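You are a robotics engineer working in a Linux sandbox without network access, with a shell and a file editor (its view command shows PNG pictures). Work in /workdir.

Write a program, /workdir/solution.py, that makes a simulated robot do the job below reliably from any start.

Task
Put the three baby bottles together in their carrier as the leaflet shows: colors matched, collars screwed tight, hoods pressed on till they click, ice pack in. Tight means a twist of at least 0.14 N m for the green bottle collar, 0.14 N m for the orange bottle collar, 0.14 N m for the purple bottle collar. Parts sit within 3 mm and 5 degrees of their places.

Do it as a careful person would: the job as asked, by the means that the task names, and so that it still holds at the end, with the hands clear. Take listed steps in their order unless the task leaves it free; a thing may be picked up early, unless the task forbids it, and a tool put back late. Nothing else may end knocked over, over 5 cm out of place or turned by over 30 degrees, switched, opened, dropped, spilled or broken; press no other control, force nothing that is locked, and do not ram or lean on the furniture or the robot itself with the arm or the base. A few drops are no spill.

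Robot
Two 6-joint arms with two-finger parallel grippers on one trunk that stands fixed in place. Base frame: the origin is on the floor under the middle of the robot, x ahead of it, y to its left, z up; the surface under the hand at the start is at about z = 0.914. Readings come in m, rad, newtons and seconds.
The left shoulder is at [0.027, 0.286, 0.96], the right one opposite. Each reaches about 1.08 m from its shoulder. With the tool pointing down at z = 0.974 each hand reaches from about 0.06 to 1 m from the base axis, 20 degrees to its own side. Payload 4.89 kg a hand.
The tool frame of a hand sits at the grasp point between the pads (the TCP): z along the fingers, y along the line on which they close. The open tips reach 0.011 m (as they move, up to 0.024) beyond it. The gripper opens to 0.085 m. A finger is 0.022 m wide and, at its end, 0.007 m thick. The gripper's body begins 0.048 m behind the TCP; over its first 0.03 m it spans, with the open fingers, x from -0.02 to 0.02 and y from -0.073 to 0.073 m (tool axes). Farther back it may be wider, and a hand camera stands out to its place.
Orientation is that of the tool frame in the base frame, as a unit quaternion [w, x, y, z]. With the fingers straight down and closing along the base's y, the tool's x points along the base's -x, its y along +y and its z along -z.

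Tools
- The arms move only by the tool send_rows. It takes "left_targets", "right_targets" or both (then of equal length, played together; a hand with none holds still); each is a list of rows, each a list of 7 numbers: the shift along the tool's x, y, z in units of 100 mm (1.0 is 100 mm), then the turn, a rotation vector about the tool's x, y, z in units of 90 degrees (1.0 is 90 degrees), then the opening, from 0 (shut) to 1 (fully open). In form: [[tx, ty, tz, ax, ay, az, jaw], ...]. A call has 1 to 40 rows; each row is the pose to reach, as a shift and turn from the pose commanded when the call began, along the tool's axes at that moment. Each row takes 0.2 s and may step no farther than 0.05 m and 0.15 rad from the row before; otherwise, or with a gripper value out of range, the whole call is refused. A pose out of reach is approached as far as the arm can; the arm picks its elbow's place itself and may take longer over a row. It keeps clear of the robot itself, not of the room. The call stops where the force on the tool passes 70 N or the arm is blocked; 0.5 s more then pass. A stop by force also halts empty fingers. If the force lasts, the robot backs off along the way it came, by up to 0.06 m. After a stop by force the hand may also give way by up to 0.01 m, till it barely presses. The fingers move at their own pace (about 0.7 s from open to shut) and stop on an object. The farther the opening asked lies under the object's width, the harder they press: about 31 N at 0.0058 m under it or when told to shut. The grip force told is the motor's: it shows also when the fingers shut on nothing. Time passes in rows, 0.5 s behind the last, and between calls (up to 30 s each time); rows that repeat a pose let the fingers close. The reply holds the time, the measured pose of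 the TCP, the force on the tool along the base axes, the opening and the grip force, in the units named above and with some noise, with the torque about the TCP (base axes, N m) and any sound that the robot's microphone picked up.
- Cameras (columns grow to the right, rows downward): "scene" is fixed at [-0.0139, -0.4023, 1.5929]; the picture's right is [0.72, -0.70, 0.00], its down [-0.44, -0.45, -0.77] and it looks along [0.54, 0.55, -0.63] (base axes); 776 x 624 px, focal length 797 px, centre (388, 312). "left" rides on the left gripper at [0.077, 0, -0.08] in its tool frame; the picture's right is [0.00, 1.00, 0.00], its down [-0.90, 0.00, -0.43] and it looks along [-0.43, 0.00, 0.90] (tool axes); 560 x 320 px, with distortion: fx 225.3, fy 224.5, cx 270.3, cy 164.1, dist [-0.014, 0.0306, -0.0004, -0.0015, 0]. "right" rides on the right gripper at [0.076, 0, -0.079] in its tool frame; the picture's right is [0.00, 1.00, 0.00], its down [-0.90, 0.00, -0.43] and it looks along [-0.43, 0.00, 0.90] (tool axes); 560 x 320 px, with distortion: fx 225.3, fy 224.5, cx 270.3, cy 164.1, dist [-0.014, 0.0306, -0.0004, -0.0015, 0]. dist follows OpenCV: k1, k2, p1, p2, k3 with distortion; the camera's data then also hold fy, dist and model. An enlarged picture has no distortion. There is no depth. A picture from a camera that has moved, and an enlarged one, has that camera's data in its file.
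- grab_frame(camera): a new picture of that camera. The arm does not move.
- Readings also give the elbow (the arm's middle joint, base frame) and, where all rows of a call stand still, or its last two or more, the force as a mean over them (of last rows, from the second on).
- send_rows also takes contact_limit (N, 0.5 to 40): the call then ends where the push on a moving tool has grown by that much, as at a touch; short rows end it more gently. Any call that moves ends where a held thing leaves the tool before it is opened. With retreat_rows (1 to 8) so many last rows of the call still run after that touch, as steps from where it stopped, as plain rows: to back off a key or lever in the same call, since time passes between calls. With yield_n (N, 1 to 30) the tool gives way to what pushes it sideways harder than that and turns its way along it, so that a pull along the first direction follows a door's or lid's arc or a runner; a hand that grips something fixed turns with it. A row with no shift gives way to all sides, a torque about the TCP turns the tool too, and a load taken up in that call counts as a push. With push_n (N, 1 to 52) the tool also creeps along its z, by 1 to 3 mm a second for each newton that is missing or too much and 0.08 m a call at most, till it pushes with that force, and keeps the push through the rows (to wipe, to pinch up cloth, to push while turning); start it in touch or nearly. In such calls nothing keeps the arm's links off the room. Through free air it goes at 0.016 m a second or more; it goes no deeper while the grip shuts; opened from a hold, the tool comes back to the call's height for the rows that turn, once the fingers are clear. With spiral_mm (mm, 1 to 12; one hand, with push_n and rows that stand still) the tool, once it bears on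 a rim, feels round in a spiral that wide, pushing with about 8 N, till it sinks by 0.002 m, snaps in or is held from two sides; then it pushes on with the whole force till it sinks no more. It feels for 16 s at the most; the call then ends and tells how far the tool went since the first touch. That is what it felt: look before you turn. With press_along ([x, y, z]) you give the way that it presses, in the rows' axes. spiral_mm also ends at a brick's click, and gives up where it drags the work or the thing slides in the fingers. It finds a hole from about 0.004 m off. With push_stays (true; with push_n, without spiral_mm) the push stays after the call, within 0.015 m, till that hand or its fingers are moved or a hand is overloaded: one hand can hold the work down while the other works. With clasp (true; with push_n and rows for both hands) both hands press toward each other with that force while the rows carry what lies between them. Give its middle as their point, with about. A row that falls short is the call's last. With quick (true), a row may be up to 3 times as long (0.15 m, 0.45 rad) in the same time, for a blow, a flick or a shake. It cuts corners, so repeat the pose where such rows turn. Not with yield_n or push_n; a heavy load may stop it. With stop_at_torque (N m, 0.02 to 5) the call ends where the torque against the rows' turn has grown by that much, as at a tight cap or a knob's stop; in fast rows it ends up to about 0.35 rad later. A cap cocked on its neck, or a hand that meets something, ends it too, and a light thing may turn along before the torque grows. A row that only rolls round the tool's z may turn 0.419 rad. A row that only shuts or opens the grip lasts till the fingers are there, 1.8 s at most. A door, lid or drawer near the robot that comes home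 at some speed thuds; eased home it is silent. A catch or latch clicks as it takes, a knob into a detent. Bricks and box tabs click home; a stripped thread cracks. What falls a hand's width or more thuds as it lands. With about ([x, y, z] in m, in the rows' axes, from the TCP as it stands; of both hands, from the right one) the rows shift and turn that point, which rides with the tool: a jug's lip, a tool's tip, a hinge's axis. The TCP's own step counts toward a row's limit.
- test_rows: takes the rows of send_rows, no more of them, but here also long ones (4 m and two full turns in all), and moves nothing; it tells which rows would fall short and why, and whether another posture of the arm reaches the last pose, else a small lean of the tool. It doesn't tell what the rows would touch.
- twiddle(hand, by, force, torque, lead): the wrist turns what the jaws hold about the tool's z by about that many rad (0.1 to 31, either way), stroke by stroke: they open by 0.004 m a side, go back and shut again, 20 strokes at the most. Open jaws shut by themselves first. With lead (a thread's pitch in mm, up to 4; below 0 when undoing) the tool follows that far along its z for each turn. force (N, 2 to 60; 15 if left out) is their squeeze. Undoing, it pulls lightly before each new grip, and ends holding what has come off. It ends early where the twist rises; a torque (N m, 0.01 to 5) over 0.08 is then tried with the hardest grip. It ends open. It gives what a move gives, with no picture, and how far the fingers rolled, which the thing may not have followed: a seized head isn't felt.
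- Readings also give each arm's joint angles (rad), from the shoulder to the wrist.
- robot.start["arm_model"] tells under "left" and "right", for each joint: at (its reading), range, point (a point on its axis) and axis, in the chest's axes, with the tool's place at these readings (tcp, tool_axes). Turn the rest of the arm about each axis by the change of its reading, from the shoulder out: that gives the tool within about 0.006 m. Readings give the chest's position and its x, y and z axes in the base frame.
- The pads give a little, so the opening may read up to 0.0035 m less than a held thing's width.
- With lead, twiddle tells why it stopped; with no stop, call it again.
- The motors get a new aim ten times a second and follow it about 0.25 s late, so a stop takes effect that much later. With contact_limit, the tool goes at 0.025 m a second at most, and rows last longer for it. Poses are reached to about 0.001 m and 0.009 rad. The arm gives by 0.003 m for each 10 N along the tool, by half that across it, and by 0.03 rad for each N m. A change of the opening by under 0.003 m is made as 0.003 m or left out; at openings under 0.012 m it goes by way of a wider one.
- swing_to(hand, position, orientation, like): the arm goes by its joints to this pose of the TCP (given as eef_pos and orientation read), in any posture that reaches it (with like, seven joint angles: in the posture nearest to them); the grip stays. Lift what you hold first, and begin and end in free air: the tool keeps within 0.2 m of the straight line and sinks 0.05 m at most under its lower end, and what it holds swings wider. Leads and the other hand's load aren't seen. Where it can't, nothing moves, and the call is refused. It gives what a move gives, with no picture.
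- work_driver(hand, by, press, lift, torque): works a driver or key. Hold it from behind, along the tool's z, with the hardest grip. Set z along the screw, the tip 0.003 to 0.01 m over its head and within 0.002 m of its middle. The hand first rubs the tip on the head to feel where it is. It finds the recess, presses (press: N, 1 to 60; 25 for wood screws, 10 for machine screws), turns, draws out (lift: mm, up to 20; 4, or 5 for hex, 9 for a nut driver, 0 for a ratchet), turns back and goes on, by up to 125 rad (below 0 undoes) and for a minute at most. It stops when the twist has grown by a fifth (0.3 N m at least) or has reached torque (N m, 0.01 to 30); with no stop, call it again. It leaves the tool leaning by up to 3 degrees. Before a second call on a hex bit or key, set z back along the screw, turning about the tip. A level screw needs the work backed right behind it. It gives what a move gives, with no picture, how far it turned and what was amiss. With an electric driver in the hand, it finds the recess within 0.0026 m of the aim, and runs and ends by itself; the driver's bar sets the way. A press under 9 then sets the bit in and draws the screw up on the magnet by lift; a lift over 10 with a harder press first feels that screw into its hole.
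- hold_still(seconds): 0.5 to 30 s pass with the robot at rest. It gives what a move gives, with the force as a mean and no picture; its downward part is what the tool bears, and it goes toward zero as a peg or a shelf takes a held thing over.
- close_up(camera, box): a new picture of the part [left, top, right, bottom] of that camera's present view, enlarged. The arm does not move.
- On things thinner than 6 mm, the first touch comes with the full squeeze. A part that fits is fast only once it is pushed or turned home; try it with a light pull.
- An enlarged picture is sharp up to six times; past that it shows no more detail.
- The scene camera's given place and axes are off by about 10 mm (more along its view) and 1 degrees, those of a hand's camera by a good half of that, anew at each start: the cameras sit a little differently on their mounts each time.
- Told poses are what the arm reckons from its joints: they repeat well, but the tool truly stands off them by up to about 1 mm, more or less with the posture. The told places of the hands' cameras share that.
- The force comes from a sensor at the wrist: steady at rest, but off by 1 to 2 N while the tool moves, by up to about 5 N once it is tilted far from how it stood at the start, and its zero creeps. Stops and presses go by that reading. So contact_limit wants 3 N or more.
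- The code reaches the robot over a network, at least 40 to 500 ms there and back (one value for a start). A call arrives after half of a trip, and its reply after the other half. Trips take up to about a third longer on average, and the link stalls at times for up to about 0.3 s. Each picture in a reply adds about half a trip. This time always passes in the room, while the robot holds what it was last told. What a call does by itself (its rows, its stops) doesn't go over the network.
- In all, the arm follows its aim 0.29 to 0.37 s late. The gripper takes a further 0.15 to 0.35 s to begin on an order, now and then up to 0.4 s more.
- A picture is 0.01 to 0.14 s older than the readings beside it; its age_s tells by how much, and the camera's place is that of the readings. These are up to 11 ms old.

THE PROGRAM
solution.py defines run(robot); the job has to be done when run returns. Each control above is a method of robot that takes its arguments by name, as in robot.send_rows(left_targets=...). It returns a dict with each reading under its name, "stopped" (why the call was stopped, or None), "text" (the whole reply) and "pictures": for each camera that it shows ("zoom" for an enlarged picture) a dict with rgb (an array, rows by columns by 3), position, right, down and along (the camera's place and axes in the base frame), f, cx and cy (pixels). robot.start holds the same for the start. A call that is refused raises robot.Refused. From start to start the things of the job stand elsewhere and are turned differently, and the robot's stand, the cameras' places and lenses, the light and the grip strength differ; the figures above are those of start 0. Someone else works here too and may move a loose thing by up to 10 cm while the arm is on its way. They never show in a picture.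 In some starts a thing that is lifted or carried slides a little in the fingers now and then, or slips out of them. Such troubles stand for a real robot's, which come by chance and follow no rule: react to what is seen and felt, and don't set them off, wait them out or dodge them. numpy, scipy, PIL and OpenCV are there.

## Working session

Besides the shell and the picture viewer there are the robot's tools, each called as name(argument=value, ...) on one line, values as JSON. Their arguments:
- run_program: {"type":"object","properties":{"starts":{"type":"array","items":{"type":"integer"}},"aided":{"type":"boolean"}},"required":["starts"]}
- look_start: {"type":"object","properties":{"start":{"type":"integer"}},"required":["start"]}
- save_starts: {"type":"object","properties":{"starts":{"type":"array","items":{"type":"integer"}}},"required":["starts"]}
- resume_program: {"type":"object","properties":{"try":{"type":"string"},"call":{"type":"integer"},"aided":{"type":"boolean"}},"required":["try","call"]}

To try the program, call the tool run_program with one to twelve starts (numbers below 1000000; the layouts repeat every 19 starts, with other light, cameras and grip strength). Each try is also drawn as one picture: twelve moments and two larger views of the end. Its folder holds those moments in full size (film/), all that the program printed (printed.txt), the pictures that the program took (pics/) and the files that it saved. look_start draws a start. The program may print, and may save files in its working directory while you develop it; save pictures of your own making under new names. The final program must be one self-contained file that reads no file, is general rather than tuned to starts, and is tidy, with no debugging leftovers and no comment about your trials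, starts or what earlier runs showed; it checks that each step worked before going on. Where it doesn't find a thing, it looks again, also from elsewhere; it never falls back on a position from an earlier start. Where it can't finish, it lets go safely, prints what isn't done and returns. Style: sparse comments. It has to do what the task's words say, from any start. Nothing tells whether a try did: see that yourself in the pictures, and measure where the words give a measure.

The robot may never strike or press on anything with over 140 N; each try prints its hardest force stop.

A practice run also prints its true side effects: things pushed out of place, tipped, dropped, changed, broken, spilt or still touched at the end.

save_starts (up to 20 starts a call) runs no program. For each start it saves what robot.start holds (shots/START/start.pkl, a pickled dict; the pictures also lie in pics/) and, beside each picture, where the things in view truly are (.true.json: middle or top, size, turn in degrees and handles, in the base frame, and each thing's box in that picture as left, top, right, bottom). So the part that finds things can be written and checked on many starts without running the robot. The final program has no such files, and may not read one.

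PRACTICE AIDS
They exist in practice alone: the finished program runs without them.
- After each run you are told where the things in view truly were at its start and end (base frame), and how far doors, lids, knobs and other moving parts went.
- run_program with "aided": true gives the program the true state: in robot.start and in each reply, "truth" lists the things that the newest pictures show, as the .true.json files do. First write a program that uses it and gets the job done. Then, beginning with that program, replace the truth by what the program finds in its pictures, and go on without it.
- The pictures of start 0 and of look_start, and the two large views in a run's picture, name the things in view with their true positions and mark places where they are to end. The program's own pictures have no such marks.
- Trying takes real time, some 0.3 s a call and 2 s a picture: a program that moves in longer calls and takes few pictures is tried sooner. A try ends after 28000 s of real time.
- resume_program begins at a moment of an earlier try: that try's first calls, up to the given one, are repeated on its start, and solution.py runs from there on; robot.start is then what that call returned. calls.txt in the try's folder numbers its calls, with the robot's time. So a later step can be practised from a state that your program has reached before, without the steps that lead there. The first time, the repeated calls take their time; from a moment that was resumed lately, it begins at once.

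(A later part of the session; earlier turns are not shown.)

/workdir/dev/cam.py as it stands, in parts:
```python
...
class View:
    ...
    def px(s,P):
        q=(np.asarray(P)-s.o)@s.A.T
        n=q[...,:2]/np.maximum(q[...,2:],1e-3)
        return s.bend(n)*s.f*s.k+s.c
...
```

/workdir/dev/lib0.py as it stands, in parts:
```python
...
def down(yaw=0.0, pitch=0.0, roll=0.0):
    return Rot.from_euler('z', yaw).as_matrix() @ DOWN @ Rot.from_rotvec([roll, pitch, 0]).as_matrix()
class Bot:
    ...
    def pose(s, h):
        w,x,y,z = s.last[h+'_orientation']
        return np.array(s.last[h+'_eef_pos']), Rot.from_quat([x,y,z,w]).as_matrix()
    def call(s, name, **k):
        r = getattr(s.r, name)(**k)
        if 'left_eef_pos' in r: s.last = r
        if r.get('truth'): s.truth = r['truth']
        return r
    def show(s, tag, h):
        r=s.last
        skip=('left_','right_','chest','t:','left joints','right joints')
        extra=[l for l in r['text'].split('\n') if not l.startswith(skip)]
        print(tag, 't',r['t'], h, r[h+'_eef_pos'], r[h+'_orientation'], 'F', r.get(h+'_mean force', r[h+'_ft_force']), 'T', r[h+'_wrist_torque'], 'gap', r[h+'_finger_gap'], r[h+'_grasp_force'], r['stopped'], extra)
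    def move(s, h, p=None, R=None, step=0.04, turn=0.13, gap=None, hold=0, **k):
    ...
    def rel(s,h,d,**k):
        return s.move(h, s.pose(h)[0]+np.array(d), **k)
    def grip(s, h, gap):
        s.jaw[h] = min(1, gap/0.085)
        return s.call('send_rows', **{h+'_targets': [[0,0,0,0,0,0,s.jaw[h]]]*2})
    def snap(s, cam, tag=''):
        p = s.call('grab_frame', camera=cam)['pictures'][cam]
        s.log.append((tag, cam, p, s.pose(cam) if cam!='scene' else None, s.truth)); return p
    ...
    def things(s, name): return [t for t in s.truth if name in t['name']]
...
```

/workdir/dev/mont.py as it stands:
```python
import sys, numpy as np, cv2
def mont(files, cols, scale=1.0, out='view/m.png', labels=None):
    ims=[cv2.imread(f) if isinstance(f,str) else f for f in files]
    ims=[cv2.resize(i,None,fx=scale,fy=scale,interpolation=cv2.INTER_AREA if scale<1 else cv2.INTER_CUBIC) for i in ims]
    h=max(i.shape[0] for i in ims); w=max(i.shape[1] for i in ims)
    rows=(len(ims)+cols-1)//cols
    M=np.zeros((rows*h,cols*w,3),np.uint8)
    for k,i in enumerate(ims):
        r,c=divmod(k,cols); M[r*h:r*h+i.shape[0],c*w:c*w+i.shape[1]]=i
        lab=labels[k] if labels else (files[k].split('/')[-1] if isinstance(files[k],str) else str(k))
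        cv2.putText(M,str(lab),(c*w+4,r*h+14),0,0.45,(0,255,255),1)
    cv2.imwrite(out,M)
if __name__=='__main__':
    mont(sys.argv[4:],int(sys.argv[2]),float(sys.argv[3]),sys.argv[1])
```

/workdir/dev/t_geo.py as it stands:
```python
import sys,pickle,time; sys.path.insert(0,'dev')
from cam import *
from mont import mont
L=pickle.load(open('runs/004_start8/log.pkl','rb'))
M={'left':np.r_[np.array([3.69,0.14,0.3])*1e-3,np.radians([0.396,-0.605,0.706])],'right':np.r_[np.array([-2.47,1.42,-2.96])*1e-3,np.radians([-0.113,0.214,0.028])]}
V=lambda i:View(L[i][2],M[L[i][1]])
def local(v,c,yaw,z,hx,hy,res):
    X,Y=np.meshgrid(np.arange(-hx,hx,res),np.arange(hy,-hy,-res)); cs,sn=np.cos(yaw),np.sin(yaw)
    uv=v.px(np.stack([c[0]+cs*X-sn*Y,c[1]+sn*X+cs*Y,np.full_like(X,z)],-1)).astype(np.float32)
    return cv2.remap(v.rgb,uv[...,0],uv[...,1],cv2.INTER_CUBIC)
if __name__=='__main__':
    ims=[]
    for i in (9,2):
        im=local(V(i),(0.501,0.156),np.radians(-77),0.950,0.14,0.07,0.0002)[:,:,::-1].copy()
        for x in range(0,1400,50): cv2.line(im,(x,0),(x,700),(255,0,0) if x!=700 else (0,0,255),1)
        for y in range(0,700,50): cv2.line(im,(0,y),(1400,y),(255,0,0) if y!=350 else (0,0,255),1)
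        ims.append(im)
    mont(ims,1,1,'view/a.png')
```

resume_program(try="010_start8", call=165, aided=true)

```text
start 8: the program ran to its end; ended at 438 s after 68 calls; force stops 0; side effects: none; picture: runs/011_start8/film.png
truly, at the start (base frame, m): bottle carrier middle [0.501, 0.156, 0.932], turned -77.0 degrees; green travel bottle middle [0.556, 0.395, 0.969], turned -108.0 degrees; vent tube middle [0.494, 0.54, 0.977], turned -85.0 degrees; bottle nipple middle [0.346, 0.058, 0.934], turned -71.0 degrees; orange travel bottle middle [0.639, 0.325, 0.969], turned -80.0 degrees; vent tube middle [0.548, 0.544, 0.977], turned -85.0 degrees; bottle nipple middle [0.529, -0.019, 0.934], turned -104.0 degrees; purple travel bottle middle [0.391, 0.393, 0.969], turned -68.0 degrees; vent tube middle [0.603, 0.549, 0.977], turned -85.0 degrees; bottle nipple middle [0.597, -0.02, 0.934], turned -100.0 degrees; ice pack middle [0.413, 0.518, 0.951], turned -75.0 degrees; green bottle collar middle [0.638, -0.091, 0.924], turned -60.0 degrees; green bottle hood middle [0.543, -0.198, 0.937], turned -110.0 degrees; orange bottle collar middle [0.449, -0.124, 0.924], turned -116.0 degrees; orange bottle hood middle [0.628, -0.195, 0.937], turned -70.0 degrees; purple bottle collar middle [0.529, -0.118, 0.924], turned -76.0 degrees
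truly, at the end (base frame, m): bottle carrier middle [0.501, 0.156, 0.932], turned -77.0 degrees; green travel bottle middle [0.468, 0.228, 0.975], turned -94.0 degrees; vent tube middle [0.467, 0.228, 0.994], turned -72.0 degrees; bottle nipple middle [0.468, 0.228, 1.052], turned -58.0 degrees; orange travel bottle middle [0.485, 0.151, 0.975], turned -67.0 degrees; vent tube middle [0.486, 0.152, 0.994], turned -72.0 degrees; bottle nipple middle [0.486, 0.152, 1.052], turned -91.0 degrees; purple travel bottle middle [0.503, 0.076, 0.975], turned -57.0 degrees; vent tube middle [0.504, 0.076, 0.994], turned -74.0 degrees; bottle nipple middle [0.504, 0.077, 1.052], turned -79.0 degrees; ice pack middle [0.413, 0.518, 0.951], turned -75.0 degrees; green bottle collar middle [0.638, -0.091, 0.924], turned -60.0 degrees; green bottle hood middle [0.543, -0.198, 0.937], turned -110.0 degrees; orange bottle collar middle [0.449, -0.124, 0.924], turned -116.0 degrees; orange bottle hood middle [0.628, -0.195, 0.937], turned -70.0 degrees; purple bottle collar middle [0.503, 0.076, 1.03], turned -66.0 degrees
truly, parts that move: serving drawer slides from 0 (shut) to 430 (open) mm: 0 at the start, 0 to 0 on the way, 0 at the end
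933, -0.208, 0.9395] [0.001, 0.001, 1.0, 0.0] F [-0.19, 0.52, 0.9] T [-0.1, -0.03, 0.0] gap 0.0415 23.3 None []
hood down t 414.4 right [0.503, 0.0758, 1.0614] [0.0, -0.113, 0.994, 0.0] F [-0.3, 0.4, 2.9] T [-0.08, -0.09, 0.01] gap 0.0447 23.7 stopped in row 7 (right hand): the force on the tool changed by as much as was asked; the commanded pose now lies on the row's line, as far along as the tool got ["stopped in row 7 (right hand): the force on the tool changed by as much as was asked; the commanded pose now lies on the row's line, as far along as the tool got"]
    [('bottle cier', [0.501, 0.156, 0.932], -77.0, 0), ('purple ttle', [0.503, 0.076, 0.975], -57.0, 0), ('purple blar', [0.503, 0.076, 1.03], -66.0, 0)]
    [('bottle cier', [0.501, 0.156, 0.932], -77.0, 0), ('purple ttle', [0.503, 0.076, 0.975], -57.0, 0), ('purple blar', [0.503, 0.076, 1.03], -66.0, 0)]
touch t 421.9 right [0.5029, 0.0761, 1.1062] [0.0, -0.113, 0.994, 0.001] F [-0.5, 0.8, 1.7] T [-0.13, -0.06, 0.01] gap 0.0 14.3 stopped in row 5 (right hand): the force on the tool changed by as much as was asked; the commanded pose now lies on the row's line, as far along as the tool got ["stopped in row 5 (right hand): the force on the tool changed by as much as was asked; the commanded pose now lies on the row's line, as far along as the tool got"]
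push 8 t 423.9 right [0.5029, 0.0763, 1.1059] [0.001, -0.113, 0.994, 0.001] F [-0.84, 0.98, 6.65] T [-0.15, -0.08, 0.01] gap 0.0 14.4 None []
push 14 t 426.0 right [0.503, 0.0766, 1.1055] [0.002, -0.113, 0.994, 0.002] F [-0.91, 0.87, 12.98] T [-0.14, -0.05, 0.01] gap 0.0 14.1 None []
push 20 t 428.0 right [0.503, 0.0767, 1.1053] [0.002, -0.113, 0.994, 0.002] F [-0.97, 0.81, 18.65] T [-0.15, -0.05, 0.01] gap 0.0 14.0 None []
push 26 t 430.1 right [0.5032, 0.0766, 1.105] [0.004, -0.113, 0.994, 0.003] F [-1.15, 0.78, 24.66] T [-0.16, -0.07, 0.01] gap 0.0 14.3 None []
push 32 t 432.1 right [0.5029, 0.0768, 1.104] [0.004, -0.113, 0.994, 0.003] F [-1.34, 0.13, 30.54] T [-0.17, 0.0, 0.02] gap 0.0 13.8 None ['heard: snap']
push 40 t 434.1 right [0.5028, 0.0766, 1.1039] [0.005, -0.113, 0.994, 0.004] F [-1.72, 0.1, 38.96] T [-0.21, 0.12, 0.02] gap 0.0 13.6 None []
push 50 t 436.2 right [0.5029, 0.077, 1.1038] [0.005, -0.113, 0.994, 0.005] F [-1.97, -0.53, 48.36] T [-0.24, 0.18, 0.01] gap 0.0 13.9 None []
    [('bottle cier', [0.501, 0.156, 0.932], -77.0, 0), ('purple ttle', [0.503, 0.076, 0.975], -57.0, 0), ('purple blar', [0.503, 0.076, 1.03], -66.0, 0)]
```

```bash
cd /workdir; sed "s/('bottle cier', //; s/\[\"stopped.*//" runs/011_start8/printed.txt | cut -c1-260 | head -50
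```

```text
shut t 310.1 yaw 59.9 q6 -0.407 TR [-0.06, 0.01, -0.01] TL [-0.05, -0.12, -0.25] 0.044  []
    [[0.501, 0.156, 0.932], -77.0, 0), ('purple ttle', [0.503, 0.075, 0.975], -54.0, 0), ('purple blar', [0.503, 0.075, 1.032], 138.0, 0)]
turn 0.4 {'stop_at_torque': 0.08} t 316.9 yaw 36.98 q6 -0.007 TR [-0.04, -0.03, 0.04] TL [-0.05, -0.16, -0.27] 0.044  []
  rest t 318.6 yaw 36.98 q6 -0.007 TR [-0.07, -0.01, 0.03] TL [-0.05, -0.16, -0.32] 0.044  []
turn 0.4 {'stop_at_torque': 0.14} t 323.4 yaw 15.51 q6 0.368 TR [-0.05, -0.09, 0.04] TL [-0.04, -0.14, -0.37] 0.044  []
  rest t 325.1 yaw 15.51 q6 0.368 TR [-0.09, -0.1, 0.03] TL [-0.04, -0.12, -0.26] 0.044  []
turn 0.4 {'stop_at_torque': 0.2} t 326.5 yaw 15.51 q6 0.368 TR [-0.03, -0.07, 0.03] TL [-0.07, -0.14, -0.42] 0.044  []
  rest t 328.2 yaw 15.51 q6 0.368 TR [-0.03, -0.02, 0.04] TL [-0.05, -0.17, -0.28] 0.044  []
turn 0.4 {'stop_at_torque': 0.2} t 329.7 yaw 15.51 q6 0.368 TR [-0.06, -0.06, 0.04] TL [-0.06, -0.15, -0.38] 0.044  []
  rest t 331.6 yaw 15.51 q6 0.368 TR [-0.11, -0.09, 0.01] TL [-0.01, -0.11, -0.31] 0.044  []
    [[0.501, 0.156, 0.932], -77.0, 0), ('purple ttle', [0.503, 0.075, 0.975], -54.0, 0), ('purple blar', [0.503, 0.075, 1.031], 94.0, 0)]
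turn -0.2 {'stop_at_torque': 0.1} t 334.7 yaw 26.6 q6 0.175 TR [-0.12, -0.02, -0.01] TL [-0.03, -0.21, -0.26] 0.044  []
  rest t 336.4 yaw 26.6 q6 0.175 TR [-0.17, -0.04, -0.01] TL [-0.03, -0.18, -0.26] 0.044  []
turn -0.2 {'stop_at_torque': 0.15} t 339.2 yaw 38.28 q6 -0.031 TR [-0.2, -0.06, -0.02] TL [-0.04, -0.16, -0.27] 0.044  []
  rest t 340.9 yaw 38.28 q6 -0.031 TR [-0.15, -0.1, -0.02] TL [-0.05, -0.1, -0.25] 0.044  []
    [[0.501, 0.156, 0.932], -77.0, 0), ('purple ttle', [0.503, 0.075, 0.975], -54.0, 0), ('purple blar', [0.503, 0.075, 1.031], 116.0, 0)]
, 0.0]
right_finger_gap: 0.0653
right_grasp_force: 0.1
right_joint angles: [0.639, 0.391, 0.0, 1.353, 1.752, 1.571, -0.178]
right_elbow: [0.1861, -0.3181, 1.3528]
chest position: [0.0001, 0.0001, 0.9601]
chest axes: [[1.0, 0.0, 0.0], [0.0, 1.0, 0.0], [0.0, 0.0, 1.0]]
fingers rolled: 3.002
strokes: 3
[]
tw t 366.6 yaw 46.67 q6 -0.178 TR [-0.12, -0.08, 0.0] TL [-0.05, -0.14, -0.27] 0.0653  []
    [[0.501, 0.156, 0.932], -77.0, 0), ('purple ttle', [0.503, 0.075, 0.975], -54.0, 0), ('purple blar', [0.503, 0.075, 1.03], -55.0, 0)]
shut t 370.2 yaw 60.0 q6 -0.41 TR [-0.06, -0.45, -0.03] TL [0.04, -0.1, -0.23] 0.0445  []
turn 0.2 {'stop_at_torque': 0.14} t 373.0 yaw 48.41 q6 -0.206 TR [-0.04, 0.03, 0.05] TL [-0.07, -0.29, -0.31] 0.0445  []
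  rest t 374.7 yaw 48.41 q6 -0.206 TR [-0.07, 0.05, 0.01] TL [-0.06, -0.36, -0.33] 0.0445  []
turn 0.2 {'stop_at_torque': 0.2} t 376.3 yaw 45.18 q6 -0.15 TR [-0.02, -0.17, -0.24] TL [0.03, -0.34, -0.08] 0.044 stopped in row 5 (right hand): the torque grew by  []
  rest t 378.0 yaw 45.28 q6 -0.152 TR [-0.02, -0.19, -0.23] TL [0.04, -0.3, -0.12] 0.044  []
turn 0.2 {'stop_at_torque': 0.25} t 380.0 yaw 42.31 q6 -0.099 TR [-0.05, -0.11, 0.0] TL [0.01, -0.35, -0.27] 0.0435 stopped in row 5 (right hand): the torque grew by  []
  rest t 381.7 yaw 42.31 q6 -0.099 TR [-0.01, -0.12, -0.01] TL [0.01, -0.32, -0.29] 0.0435  []
turn 0.2 {'stop_at_torque': 0.3} t 382.9 yaw 41.22 q6 -0.082 TR [-0.02, -0.11, -0.02] TL [0.04, -0.38, -0.3] 0.0435 stopped in row 3 (right hand): the torque grew by  []
  rest t 384.6 yaw 41.22 q6 -0.082 TR [-0.05, -0.12, -0.05] TL [0.02, -0.36, -0.24] 0.0435  []
turn 0.2 {'stop_at_torque': 0.4} t 386.1 yaw 39.88 q6 -0.059 TR [-0.02, -0.08, -0.01] TL [-0.03, -0.31, -0.39] 0.0435 stopped in row 4 (right hand): the torque grew by  []
  rest t 387.7 yaw 39.88 q6 -0.059 TR [0.0, -0.07, -0.04] TL [-0.01, -0.31, -0.34] 0.0435  []
    [[0.501, 0.156, 0.932], -77.0, 0), ('purple ttle', [0.502, 0.075, 0.975], -57.0, 0), ('purple blar', [0.502, 0.075, 1.03], -66.0, 0)]
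hood t 405.6 right [0.3933, -0.208, 0.9395] [0.001, 0.001, 1.0, 0.0] F [-0.19, 0.52, 0.9] T [-0.1, -0.03, 0.0] gap 0.0415 23.3 None []
hood down t 414.4 right [0.503, 0.0758, 1.0614] [0.0, -0.113, 0.994, 0.0] F [-0.3, 0.4, 2.9] T [-0.08, -0.09, 0.01] gap 0.0447 23.7 stopped in row 7 (right hand): the force on the tool changed by as much as was asked; the commanded pose now lies on the row's l
    [[0.501, 0.156, 0.932], -77.0, 0), ('purple ttle', [0.503, 0.076, 0.975], -57.0, 0), ('purple blar', [0.503, 0.076, 1.03], -66.0, 0)]
    [[0.501, 0.156, 0.932], -77.0, 0), ('purple ttle', [0.503, 0.076, 0.975], -57.0, 0), ('purple blar', [0.503, 0.076, 1.03], -66.0, 0)]
touch t 421.9 right [0.5029, 0.0761, 1.1062] [0.0, -0.113, 0.994, 0.001] F [-0.5, 0.8, 1.7] T [-0.13, -0.06, 0.01] gap 0.0 14.3 stopped in row 5 (right hand): the force on the tool changed by as much as was asked; the commanded pose now lies on the row's line,
push 8 t 423.9 right [0.5029, 0.0763, 1.1059] [0.001, -0.113, 0.994, 0.001] F [-0.84, 0.98, 6.65] T [-0.15, -0.08, 0.01] gap 0.0 14.4 None []
push 14 t 426.0 right [0.503, 0.0766, 1.1055] [0.002, -0.113, 0.994, 0.002] F [-0.91, 0.87, 12.98] T [-0.14, -0.05, 0.01] gap 0.0 14.1 None []
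push 20 t 428.0 right [0.503, 0.0767, 1.1053] [0.002, -0.113, 0.994, 0.002] F [-0.97, 0.81, 18.65] T [-0.15, -0.05, 0.01] gap 0.0 14.0 None []
push 26 t 430.1 right [0.5032, 0.0766, 1.105] [0.004, -0.113, 0.994, 0.003] F [-1.15, 0.78, 24.66] T [-0.16, -0.07, 0.01] gap 0.0 14.3 None []
push 32 t 432.1 right [0.5029, 0.0768, 1.104] [0.004, -0.113, 0.994, 0.003] F [-1.34, 0.13, 30.54] T [-0.17, 0.0, 0.02] gap 0.0 13.8 None ['heard: snap']
```

```bash
cd /workdir; cat > dev/e7.py <<'E'
def run(robot):
    b=Bot(robot); rad=np.radians; b.last=b.call('hold_still',seconds=0.5); b.jaw['left']=0
    def tr(n='collar'): 
        b.snap('right'); print('   ',[(t['name'][:8]+t['name'][-3:],t['centre'][2],t['yaw'],t['tilt']) for t in b.truth if (abs(t['centre'][1]-0.076)<0.01 and 'purple' in t['name'])])
    def st(tag):
        r=b.last
        print(tag,'t',r['t'],'q6',r['right_joint angles'][6],'TR',r['right_wrist_torque'][2],'TL',r['left_wrist_torque'][2],r['right_finger_gap'],(r['stopped'] or '')[:150],[l for l in r['text'].split('\n') if not l.startswith(('left_','right_','chest','t:','left j','right j'))])
    p0=b.pose('right')[0]
    def turn(a,n,**k):
        b.call('send_rows',right_targets=[[0,0,0,0,0,a*i/n/(np.pi/2),0] for i in range(1,n+1)],**k); st(f'turn {a} {k}')
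    b.move('right',p0,down(rad(30)))
    r=b.call('twiddle',hand='right',by=6,force=15,torque=0.2,lead=3); st('tw'); print(list(r)); tr()
    b.grip('right',0); st('shut'); tr()
    for i in range(7): turn(-0.012,1)
    tr()
    b.grip('right',0.056); b.grip('right',0); st('shut')
    for i in range(22):
        turn(0.012,1)
        if i%5==4: tr()
    for i in range(4): turn(0.1,2); tr()
    b.grip('right',0.06); b.grip('left',0.062); tr()
    b.rel('right',[0,0,0.09]); R=b.pose('left')[1]; b.rel('left',-0.07*R[:,2])
    b.move('right',[0.48,-0.1,1.14],down(rad(13)),gap=0); b.move('right',[0.51,-0.02,0.955]); b.rel('right',[0,0.09,0],step=0.004,contact_limit=25); b.show('carrier','right')
    b.snap('left'); print(b.things('carrier'))
E
cat dev/lib0.py dev/kin.py dev/e7.py > solution.py
python3 - <<'E'
import pickle,sys,glob,cv2; sys.path.insert(0,'dev')
from mont import mont
L=pickle.load(open('runs/011_start8/log.pkl','rb'))
idx=[i for i,l in enumerate(L) if l[0]]; print(idx)
mont([L[i][2]['rgb'][:,:,::-1] for i in idx],3,1.1,'view/a.png',idx)
E
```

```text
[5, 6, 7, 8, 11, 13]
```

resume_program(try="010_start8", call=165, aided=true)

```text
start 8: the program ran to its end; ended at 414 s after 59 calls; force stops 0; side effects: tb bottle purple is still touched; picture: runs/012_start8/film.png
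truly, at the start (base frame, m): bottle carrier middle [0.501, 0.156, 0.932], turned -77.0 degrees; green travel bottle middle [0.556, 0.395, 0.969], turned -108.0 degrees; vent tube middle [0.494, 0.54, 0.977], turned -85.0 degrees; bottle nipple middle [0.346, 0.058, 0.934], turned -71.0 degrees; orange travel bottle middle [0.639, 0.325, 0.969], turned -80.0 degrees; vent tube middle [0.548, 0.544, 0.977], turned -85.0 degrees; bottle nipple middle [0.529, -0.019, 0.934], turned -104.0 degrees; purple travel bottle middle [0.391, 0.393, 0.969], turned -68.0 degrees; vent tube middle [0.603, 0.549, 0.977], turned -85.0 degrees; bottle nipple middle [0.597, -0.02, 0.934], turned -100.0 degrees; ice pack middle [0.413, 0.518, 0.951], turned -75.0 degrees; green bottle collar middle [0.638, -0.091, 0.924], turned -60.0 degrees; green bottle hood middle [0.543, -0.198, 0.937], turned -110.0 degrees; orange bottle collar middle [0.449, -0.124, 0.924], turned -116.0 degrees; orange bottle hood middle [0.628, -0.195, 0.937], turned -70.0 degrees; purple bottle collar middle [0.529, -0.118, 0.924], turned -76.0 degrees
truly, at the end (base frame, m): bottle carrier middle [0.496, 0.212, 0.932], turned -75.0 degrees; green travel bottle middle [0.46, 0.284, 0.975], turned -92.0 degrees; vent tube middle [0.46, 0.283, 0.994], turned -70.0 degrees; bottle nipple middle [0.46, 0.283, 1.052], turned -56.0 degrees; orange travel bottle middle [0.48, 0.207, 0.975], turned -65.0 degrees; vent tube middle [0.481, 0.208, 0.994], turned -70.0 degrees; bottle nipple middle [0.481, 0.208, 1.052], turned -90.0 degrees; purple travel bottle middle [0.501, 0.14, 0.978], turned -60.0 degrees; vent tube middle [0.501, 0.144, 0.997], turned -77.0 degrees; bottle nipple middle [0.502, 0.154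, 1.054], turned -81.0 degrees; ice pack middle [0.413, 0.518, 0.951], turned -75.0 degrees; green bottle collar middle [0.638, -0.091, 0.924], turned -60.0 degrees; green bottle hood middle [0.543, -0.198, 0.937], turned -110.0 degrees; orange bottle collar middle [0.449, -0.124, 0.924], turned -116.0 degrees; orange bottle hood middle [0.628, -0.195, 0.937], turned -70.0 degrees; purple bottle collar middle [0.502, 0.15, 1.032], turned -70.0 degrees
1 TL -0.34 0.0447  []
turn 0.012 {} t 366.7 q6 -1.452 TR 0.04 TL -0.36 0.0447  []
turn 0.012 {} t 367.8 q6 -1.443 TR 0.03 TL -0.34 0.0447  []
turn 0.012 {} t 368.8 q6 -1.431 TR 0.03 TL -0.37 0.0447  []
turn 0.012 {} t 369.9 q6 -1.421 TR 0.17 TL -0.51 0.0447  []
turn 0.012 {} t 370.9 q6 -1.403 TR 0.03 TL -0.39 0.0447  []
    [('purple ttle', 0.975, -63.0, 0), ('purple blar', 1.03, -69.0, 0)]
turn 0.012 {} t 372.3 q6 -1.396 TR 0.03 TL -0.38 0.0447  []
turn 0.012 {} t 373.3 q6 -1.382 TR 0.04 TL -0.45 0.0447  []
turn 0.012 {} t 374.4 q6 -1.368 TR 0.04 TL -0.45 0.0447  []
turn 0.012 {} t 375.4 q6 -1.36 TR 0.04 TL -0.43 0.0447  []
turn 0.012 {} t 376.5 q6 -1.349 TR 0.12 TL -0.5 0.0447  []
    [('purple ttle', 0.975, -63.0, 0), ('purple blar', 1.03, -72.0, 0)]
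turn 0.012 {} t 377.9 q6 -1.342 TR 0.43 TL -0.72 0.0447  []
turn 0.012 {} t 378.9 q6 -1.339 TR 0.36 TL -0.75 0.0447  []
turn 0.012 {} t 379.9 q6 -1.326 TR 0.56 TL -0.92 0.0447  []
turn 0.012 {} t 381.0 q6 -1.318 TR 0.56 TL -0.86 0.0447  []
turn 0.012 {} t 382.1 q6 -1.3 TR 0.56 TL -0.92 0.0447  []
    [('purple ttle', 0.975, -64.0, 0), ('purple blar', 1.03, -73.0, 0)]
turn 0.012 {} t 383.4 q6 -1.29 TR 0.54 TL -0.85 0.0447  []
turn 0.012 {} t 384.5 q6 -1.279 TR 0.49 TL -0.81 0.0447  []
turn 0.012 {} t 385.7 q6 -1.269 TR 0.51 TL -0.84 0.0447  []
turn 0.012 {} t 386.7 q6 -1.257 TR 0.49 TL -0.81 0.0447  []
turn 0.012 {} t 387.8 q6 -1.237 TR 0.46 TL -0.84 0.0447  []
    [('purple ttle', 0.975, -63.0, 0), ('purple blar', 1.03, -73.0, 0)]
turn 0.012 {} t 389.1 q6 -1.223 TR 0.46 TL -0.78 0.0447  []
turn 0.012 {} t 390.1 q6 -1.211 TR 0.42 TL -0.8 0.0447  []
turn 0.1 {} t 391.4 q6 -1.108 TR 0.33 TL -0.67 0.0445  []
    [('purple ttle', 0.975, -63.0, 0), ('purple blar', 1.03, -73.0, 0)]
turn 0.1 {} t 393.0 q6 -1.011 TR 0.22 TL -0.55 0.0435  []
    [('purple ttle', 0.975, -63.0, 0), ('purple blar', 1.03, -73.0, 0)]
turn 0.1 {} t 394.6 q6 -0.925 TR 0.72 TL -0.9 0.0435  []
    [('purple ttle', 0.975, -64.0, 0), ('purple blar', 1.03, -74.0, 0)]
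turn 0.1 {} t 396.1 q6 -0.82 TR 0.58 TL -0.81 0.0447  []
    [('purple ttle', 0.975, -64.0, 0), ('purple blar', 1.03, -73.0, 0)]
    [('purple ttle', 0.975, -63.0, 0), ('purple blar', 1.03, -72.0, 0)]
carrier t 413.5 right [0.5108, 0.0674, 0.9572] [-0.001, -0.113, 0.994, 0.006] F [0.7, -5.2, 5.2] T [0.44, 0.12, 0.01] gap 0.0 18.7 None []
[{'name': 'bottle carrier', 'centre': [0.496, 0.212, 0.932], 'size': [0.244, 0.122, 0.036], 'yaw': -75.0, 'tilt': 0, 'foot_top_z': [0.914, 0.95]}]
```

```bash
cd /workdir; cat runs/012_start8/printed.txt | cut -c1-460 | head -26
```

```text
tw t 350.8 q6 -1.377 TR -0.02 TL -0.3 0.0655 the twist at the wrist rose to the torque asked for ['fingers rolled: 3.421', 'strokes: 5', 'stopped: the twist at the wrist rose to the torque asked for']
['stopped', 'text', 't', 'left_eef_pos', 'left_orientation', 'left_ft_force', 'left_mean force', 'left_wrist_torque', 'left_finger_gap', 'left_grasp_force', 'left_joint angles', 'left_elbow', 'right_eef_pos', 'right_orientation', 'right_ft_force', 'right_mean force', 'right_wrist_torque', 'right_finger_gap', 'right_grasp_force', 'right_joint angles', 'right_elbow', 'chest position', 'chest axes', 'fingers rolled', 'strokes', 'truth', 'pictures']
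    [('purple ttle', 0.975, -63.0, 0), ('purple blar', 1.03, -71.0, 0)]
shut t 353.6 q6 -1.379 TR -0.01 TL -0.3 0.0447  []
    [('purple ttle', 0.975, -63.0, 0), ('purple blar', 1.03, -71.0, 0)]
turn -0.012 {} t 354.9 q6 -1.393 TR -0.05 TL -0.25 0.0447  []
turn -0.012 {} t 355.9 q6 -1.4 TR -0.05 TL -0.31 0.0447  []
turn -0.012 {} t 357.0 q6 -1.417 TR -0.04 TL -0.26 0.0447  []
turn -0.012 {} t 358.1 q6 -1.424 TR -0.05 TL -0.24 0.0447  []
turn -0.012 {} t 359.1 q6 -1.435 TR -0.25 TL -0.04 0.0447  []
turn -0.012 {} t 360.2 q6 -1.452 TR -0.02 TL -0.29 0.0447  []
turn -0.012 {} t 361.2 q6 -1.459 TR -0.02 TL -0.25 0.0447  []
    [('purple ttle', 0.975, -63.0, 0), ('purple blar', 1.03, -66.0, 0)]
shut t 365.7 q6 -1.468 TR -0.01 TL -0.34 0.0447  []
turn 0.012 {} t 366.7 q6 -1.452 TR 0.04 TL -0.36 0.0447  []
turn 0.012 {} t 367.8 q6 -1.443 TR 0.03 TL -0.34 0.0447  []
turn 0.012 {} t 368.8 q6 -1.431 TR 0.03 TL -0.37 0.0447  []
turn 0.012 {} t 369.9 q6 -1.421 TR 0.17 TL -0.51 0.0447  []
turn 0.012 {} t 370.9 q6 -1.403 TR 0.03 TL -0.39 0.0447  []
    [('purple ttle', 0.975, -63.0, 0), ('purple blar', 1.03, -69.0, 0)]
turn 0.012 {} t 372.3 q6 -1.396 TR 0.03 TL -0.38 0.0447  []
turn 0.012 {} t 373.3 q6 -1.382 TR 0.04 TL -0.45 0.0447  []
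turn 0.012 {} t 374.4 q6 -1.368 TR 0.04 TL -0.45 0.0447  []
turn 0.012 {} t 375.4 q6 -1.36 TR 0.04 TL -0.43 0.0447  []
turn 0.012 {} t 376.5 q6 -1.349 TR 0.12 TL -0.5 0.0447  []
    [('purple ttle', 0.975, -63.0, 0), ('purple blar', 1.03, -72.0, 0)]
```

View /workdir/view/a.png

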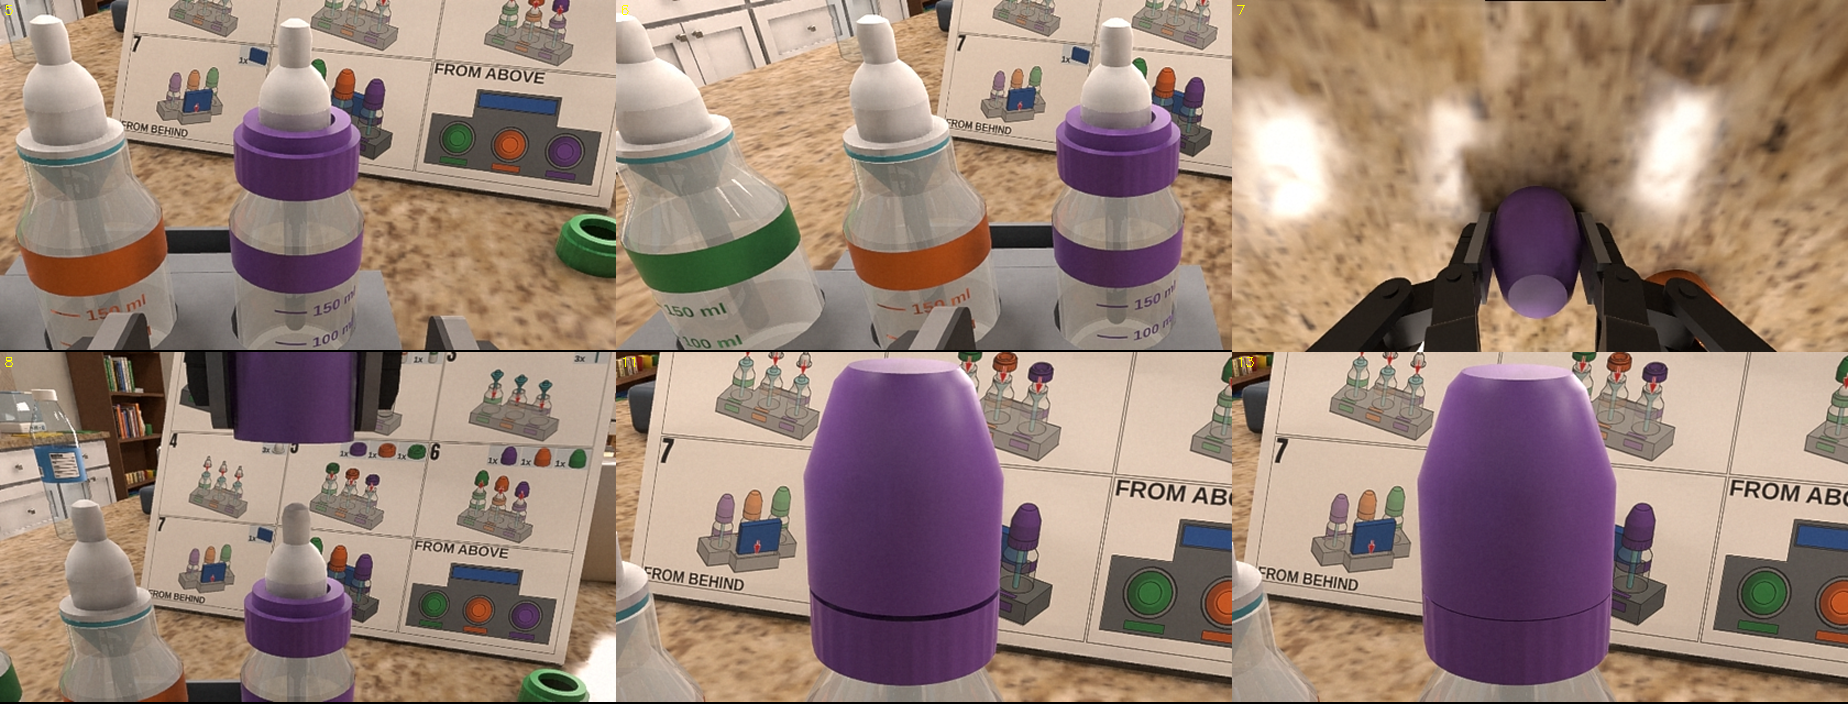

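```bash
cd /workdir; cat > dev/t_geo3.py <<'E'
import sys; sys.path.insert(0,'dev')
from t_geo import *
L2=pickle.load(open('runs/011_start8/log.pkl','rb'))
def side(v,c,z0,z1,hw,res=0.0001):
    d=np.array(c[:2])-v.o[:2]; d/=np.linalg.norm(d); n=np.array([d[1],-d[0]])
    X,Z=np.meshgrid(np.arange(-hw,hw,res),np.arange(z1,z0,-res))
    uv=v.px(np.stack([c[0]+n[0]*X,c[1]+n[1]*X,Z],-1)).astype(np.float32)
    im=cv2.remap(v.rgb,uv[...,0],uv[...,1],cv2.INTER_CUBIC)[:,:,::-1].copy()
    for x in range(0,im.shape[1],50): cv2.line(im,(x,0),(x,im.shape[0]),(255,0,0) if x!=300 else (0,0,255),1)
    for y in range(0,im.shape[0],50):
        cv2.line(im,(0,y),(im.shape[1],y),(255,0,0),1); cv2.putText(im,f'{(z1-y*res)*1000:.0f}',(0,y-2),0,0.4,(0,0,0),1)
    return im
V2=lambda i:View(L2[i][2],M['left'])
print(V2(5).o,V2(13).o)
mont([side(V2(5),(0.5028,0.0756),0.97,1.085,0.03),side(V2(6),(0.4853,0.1517),0.97,1.085,0.03),side(V2(13),(0.5030,0.076),0.97,1.085,0.03)],3,1,'view/a.png')
E
python3 dev/t_geo3.py
```

```text
[0.32555401 0.03860562 1.10712288] [0.32565481 0.03870581 1.10702282]
```

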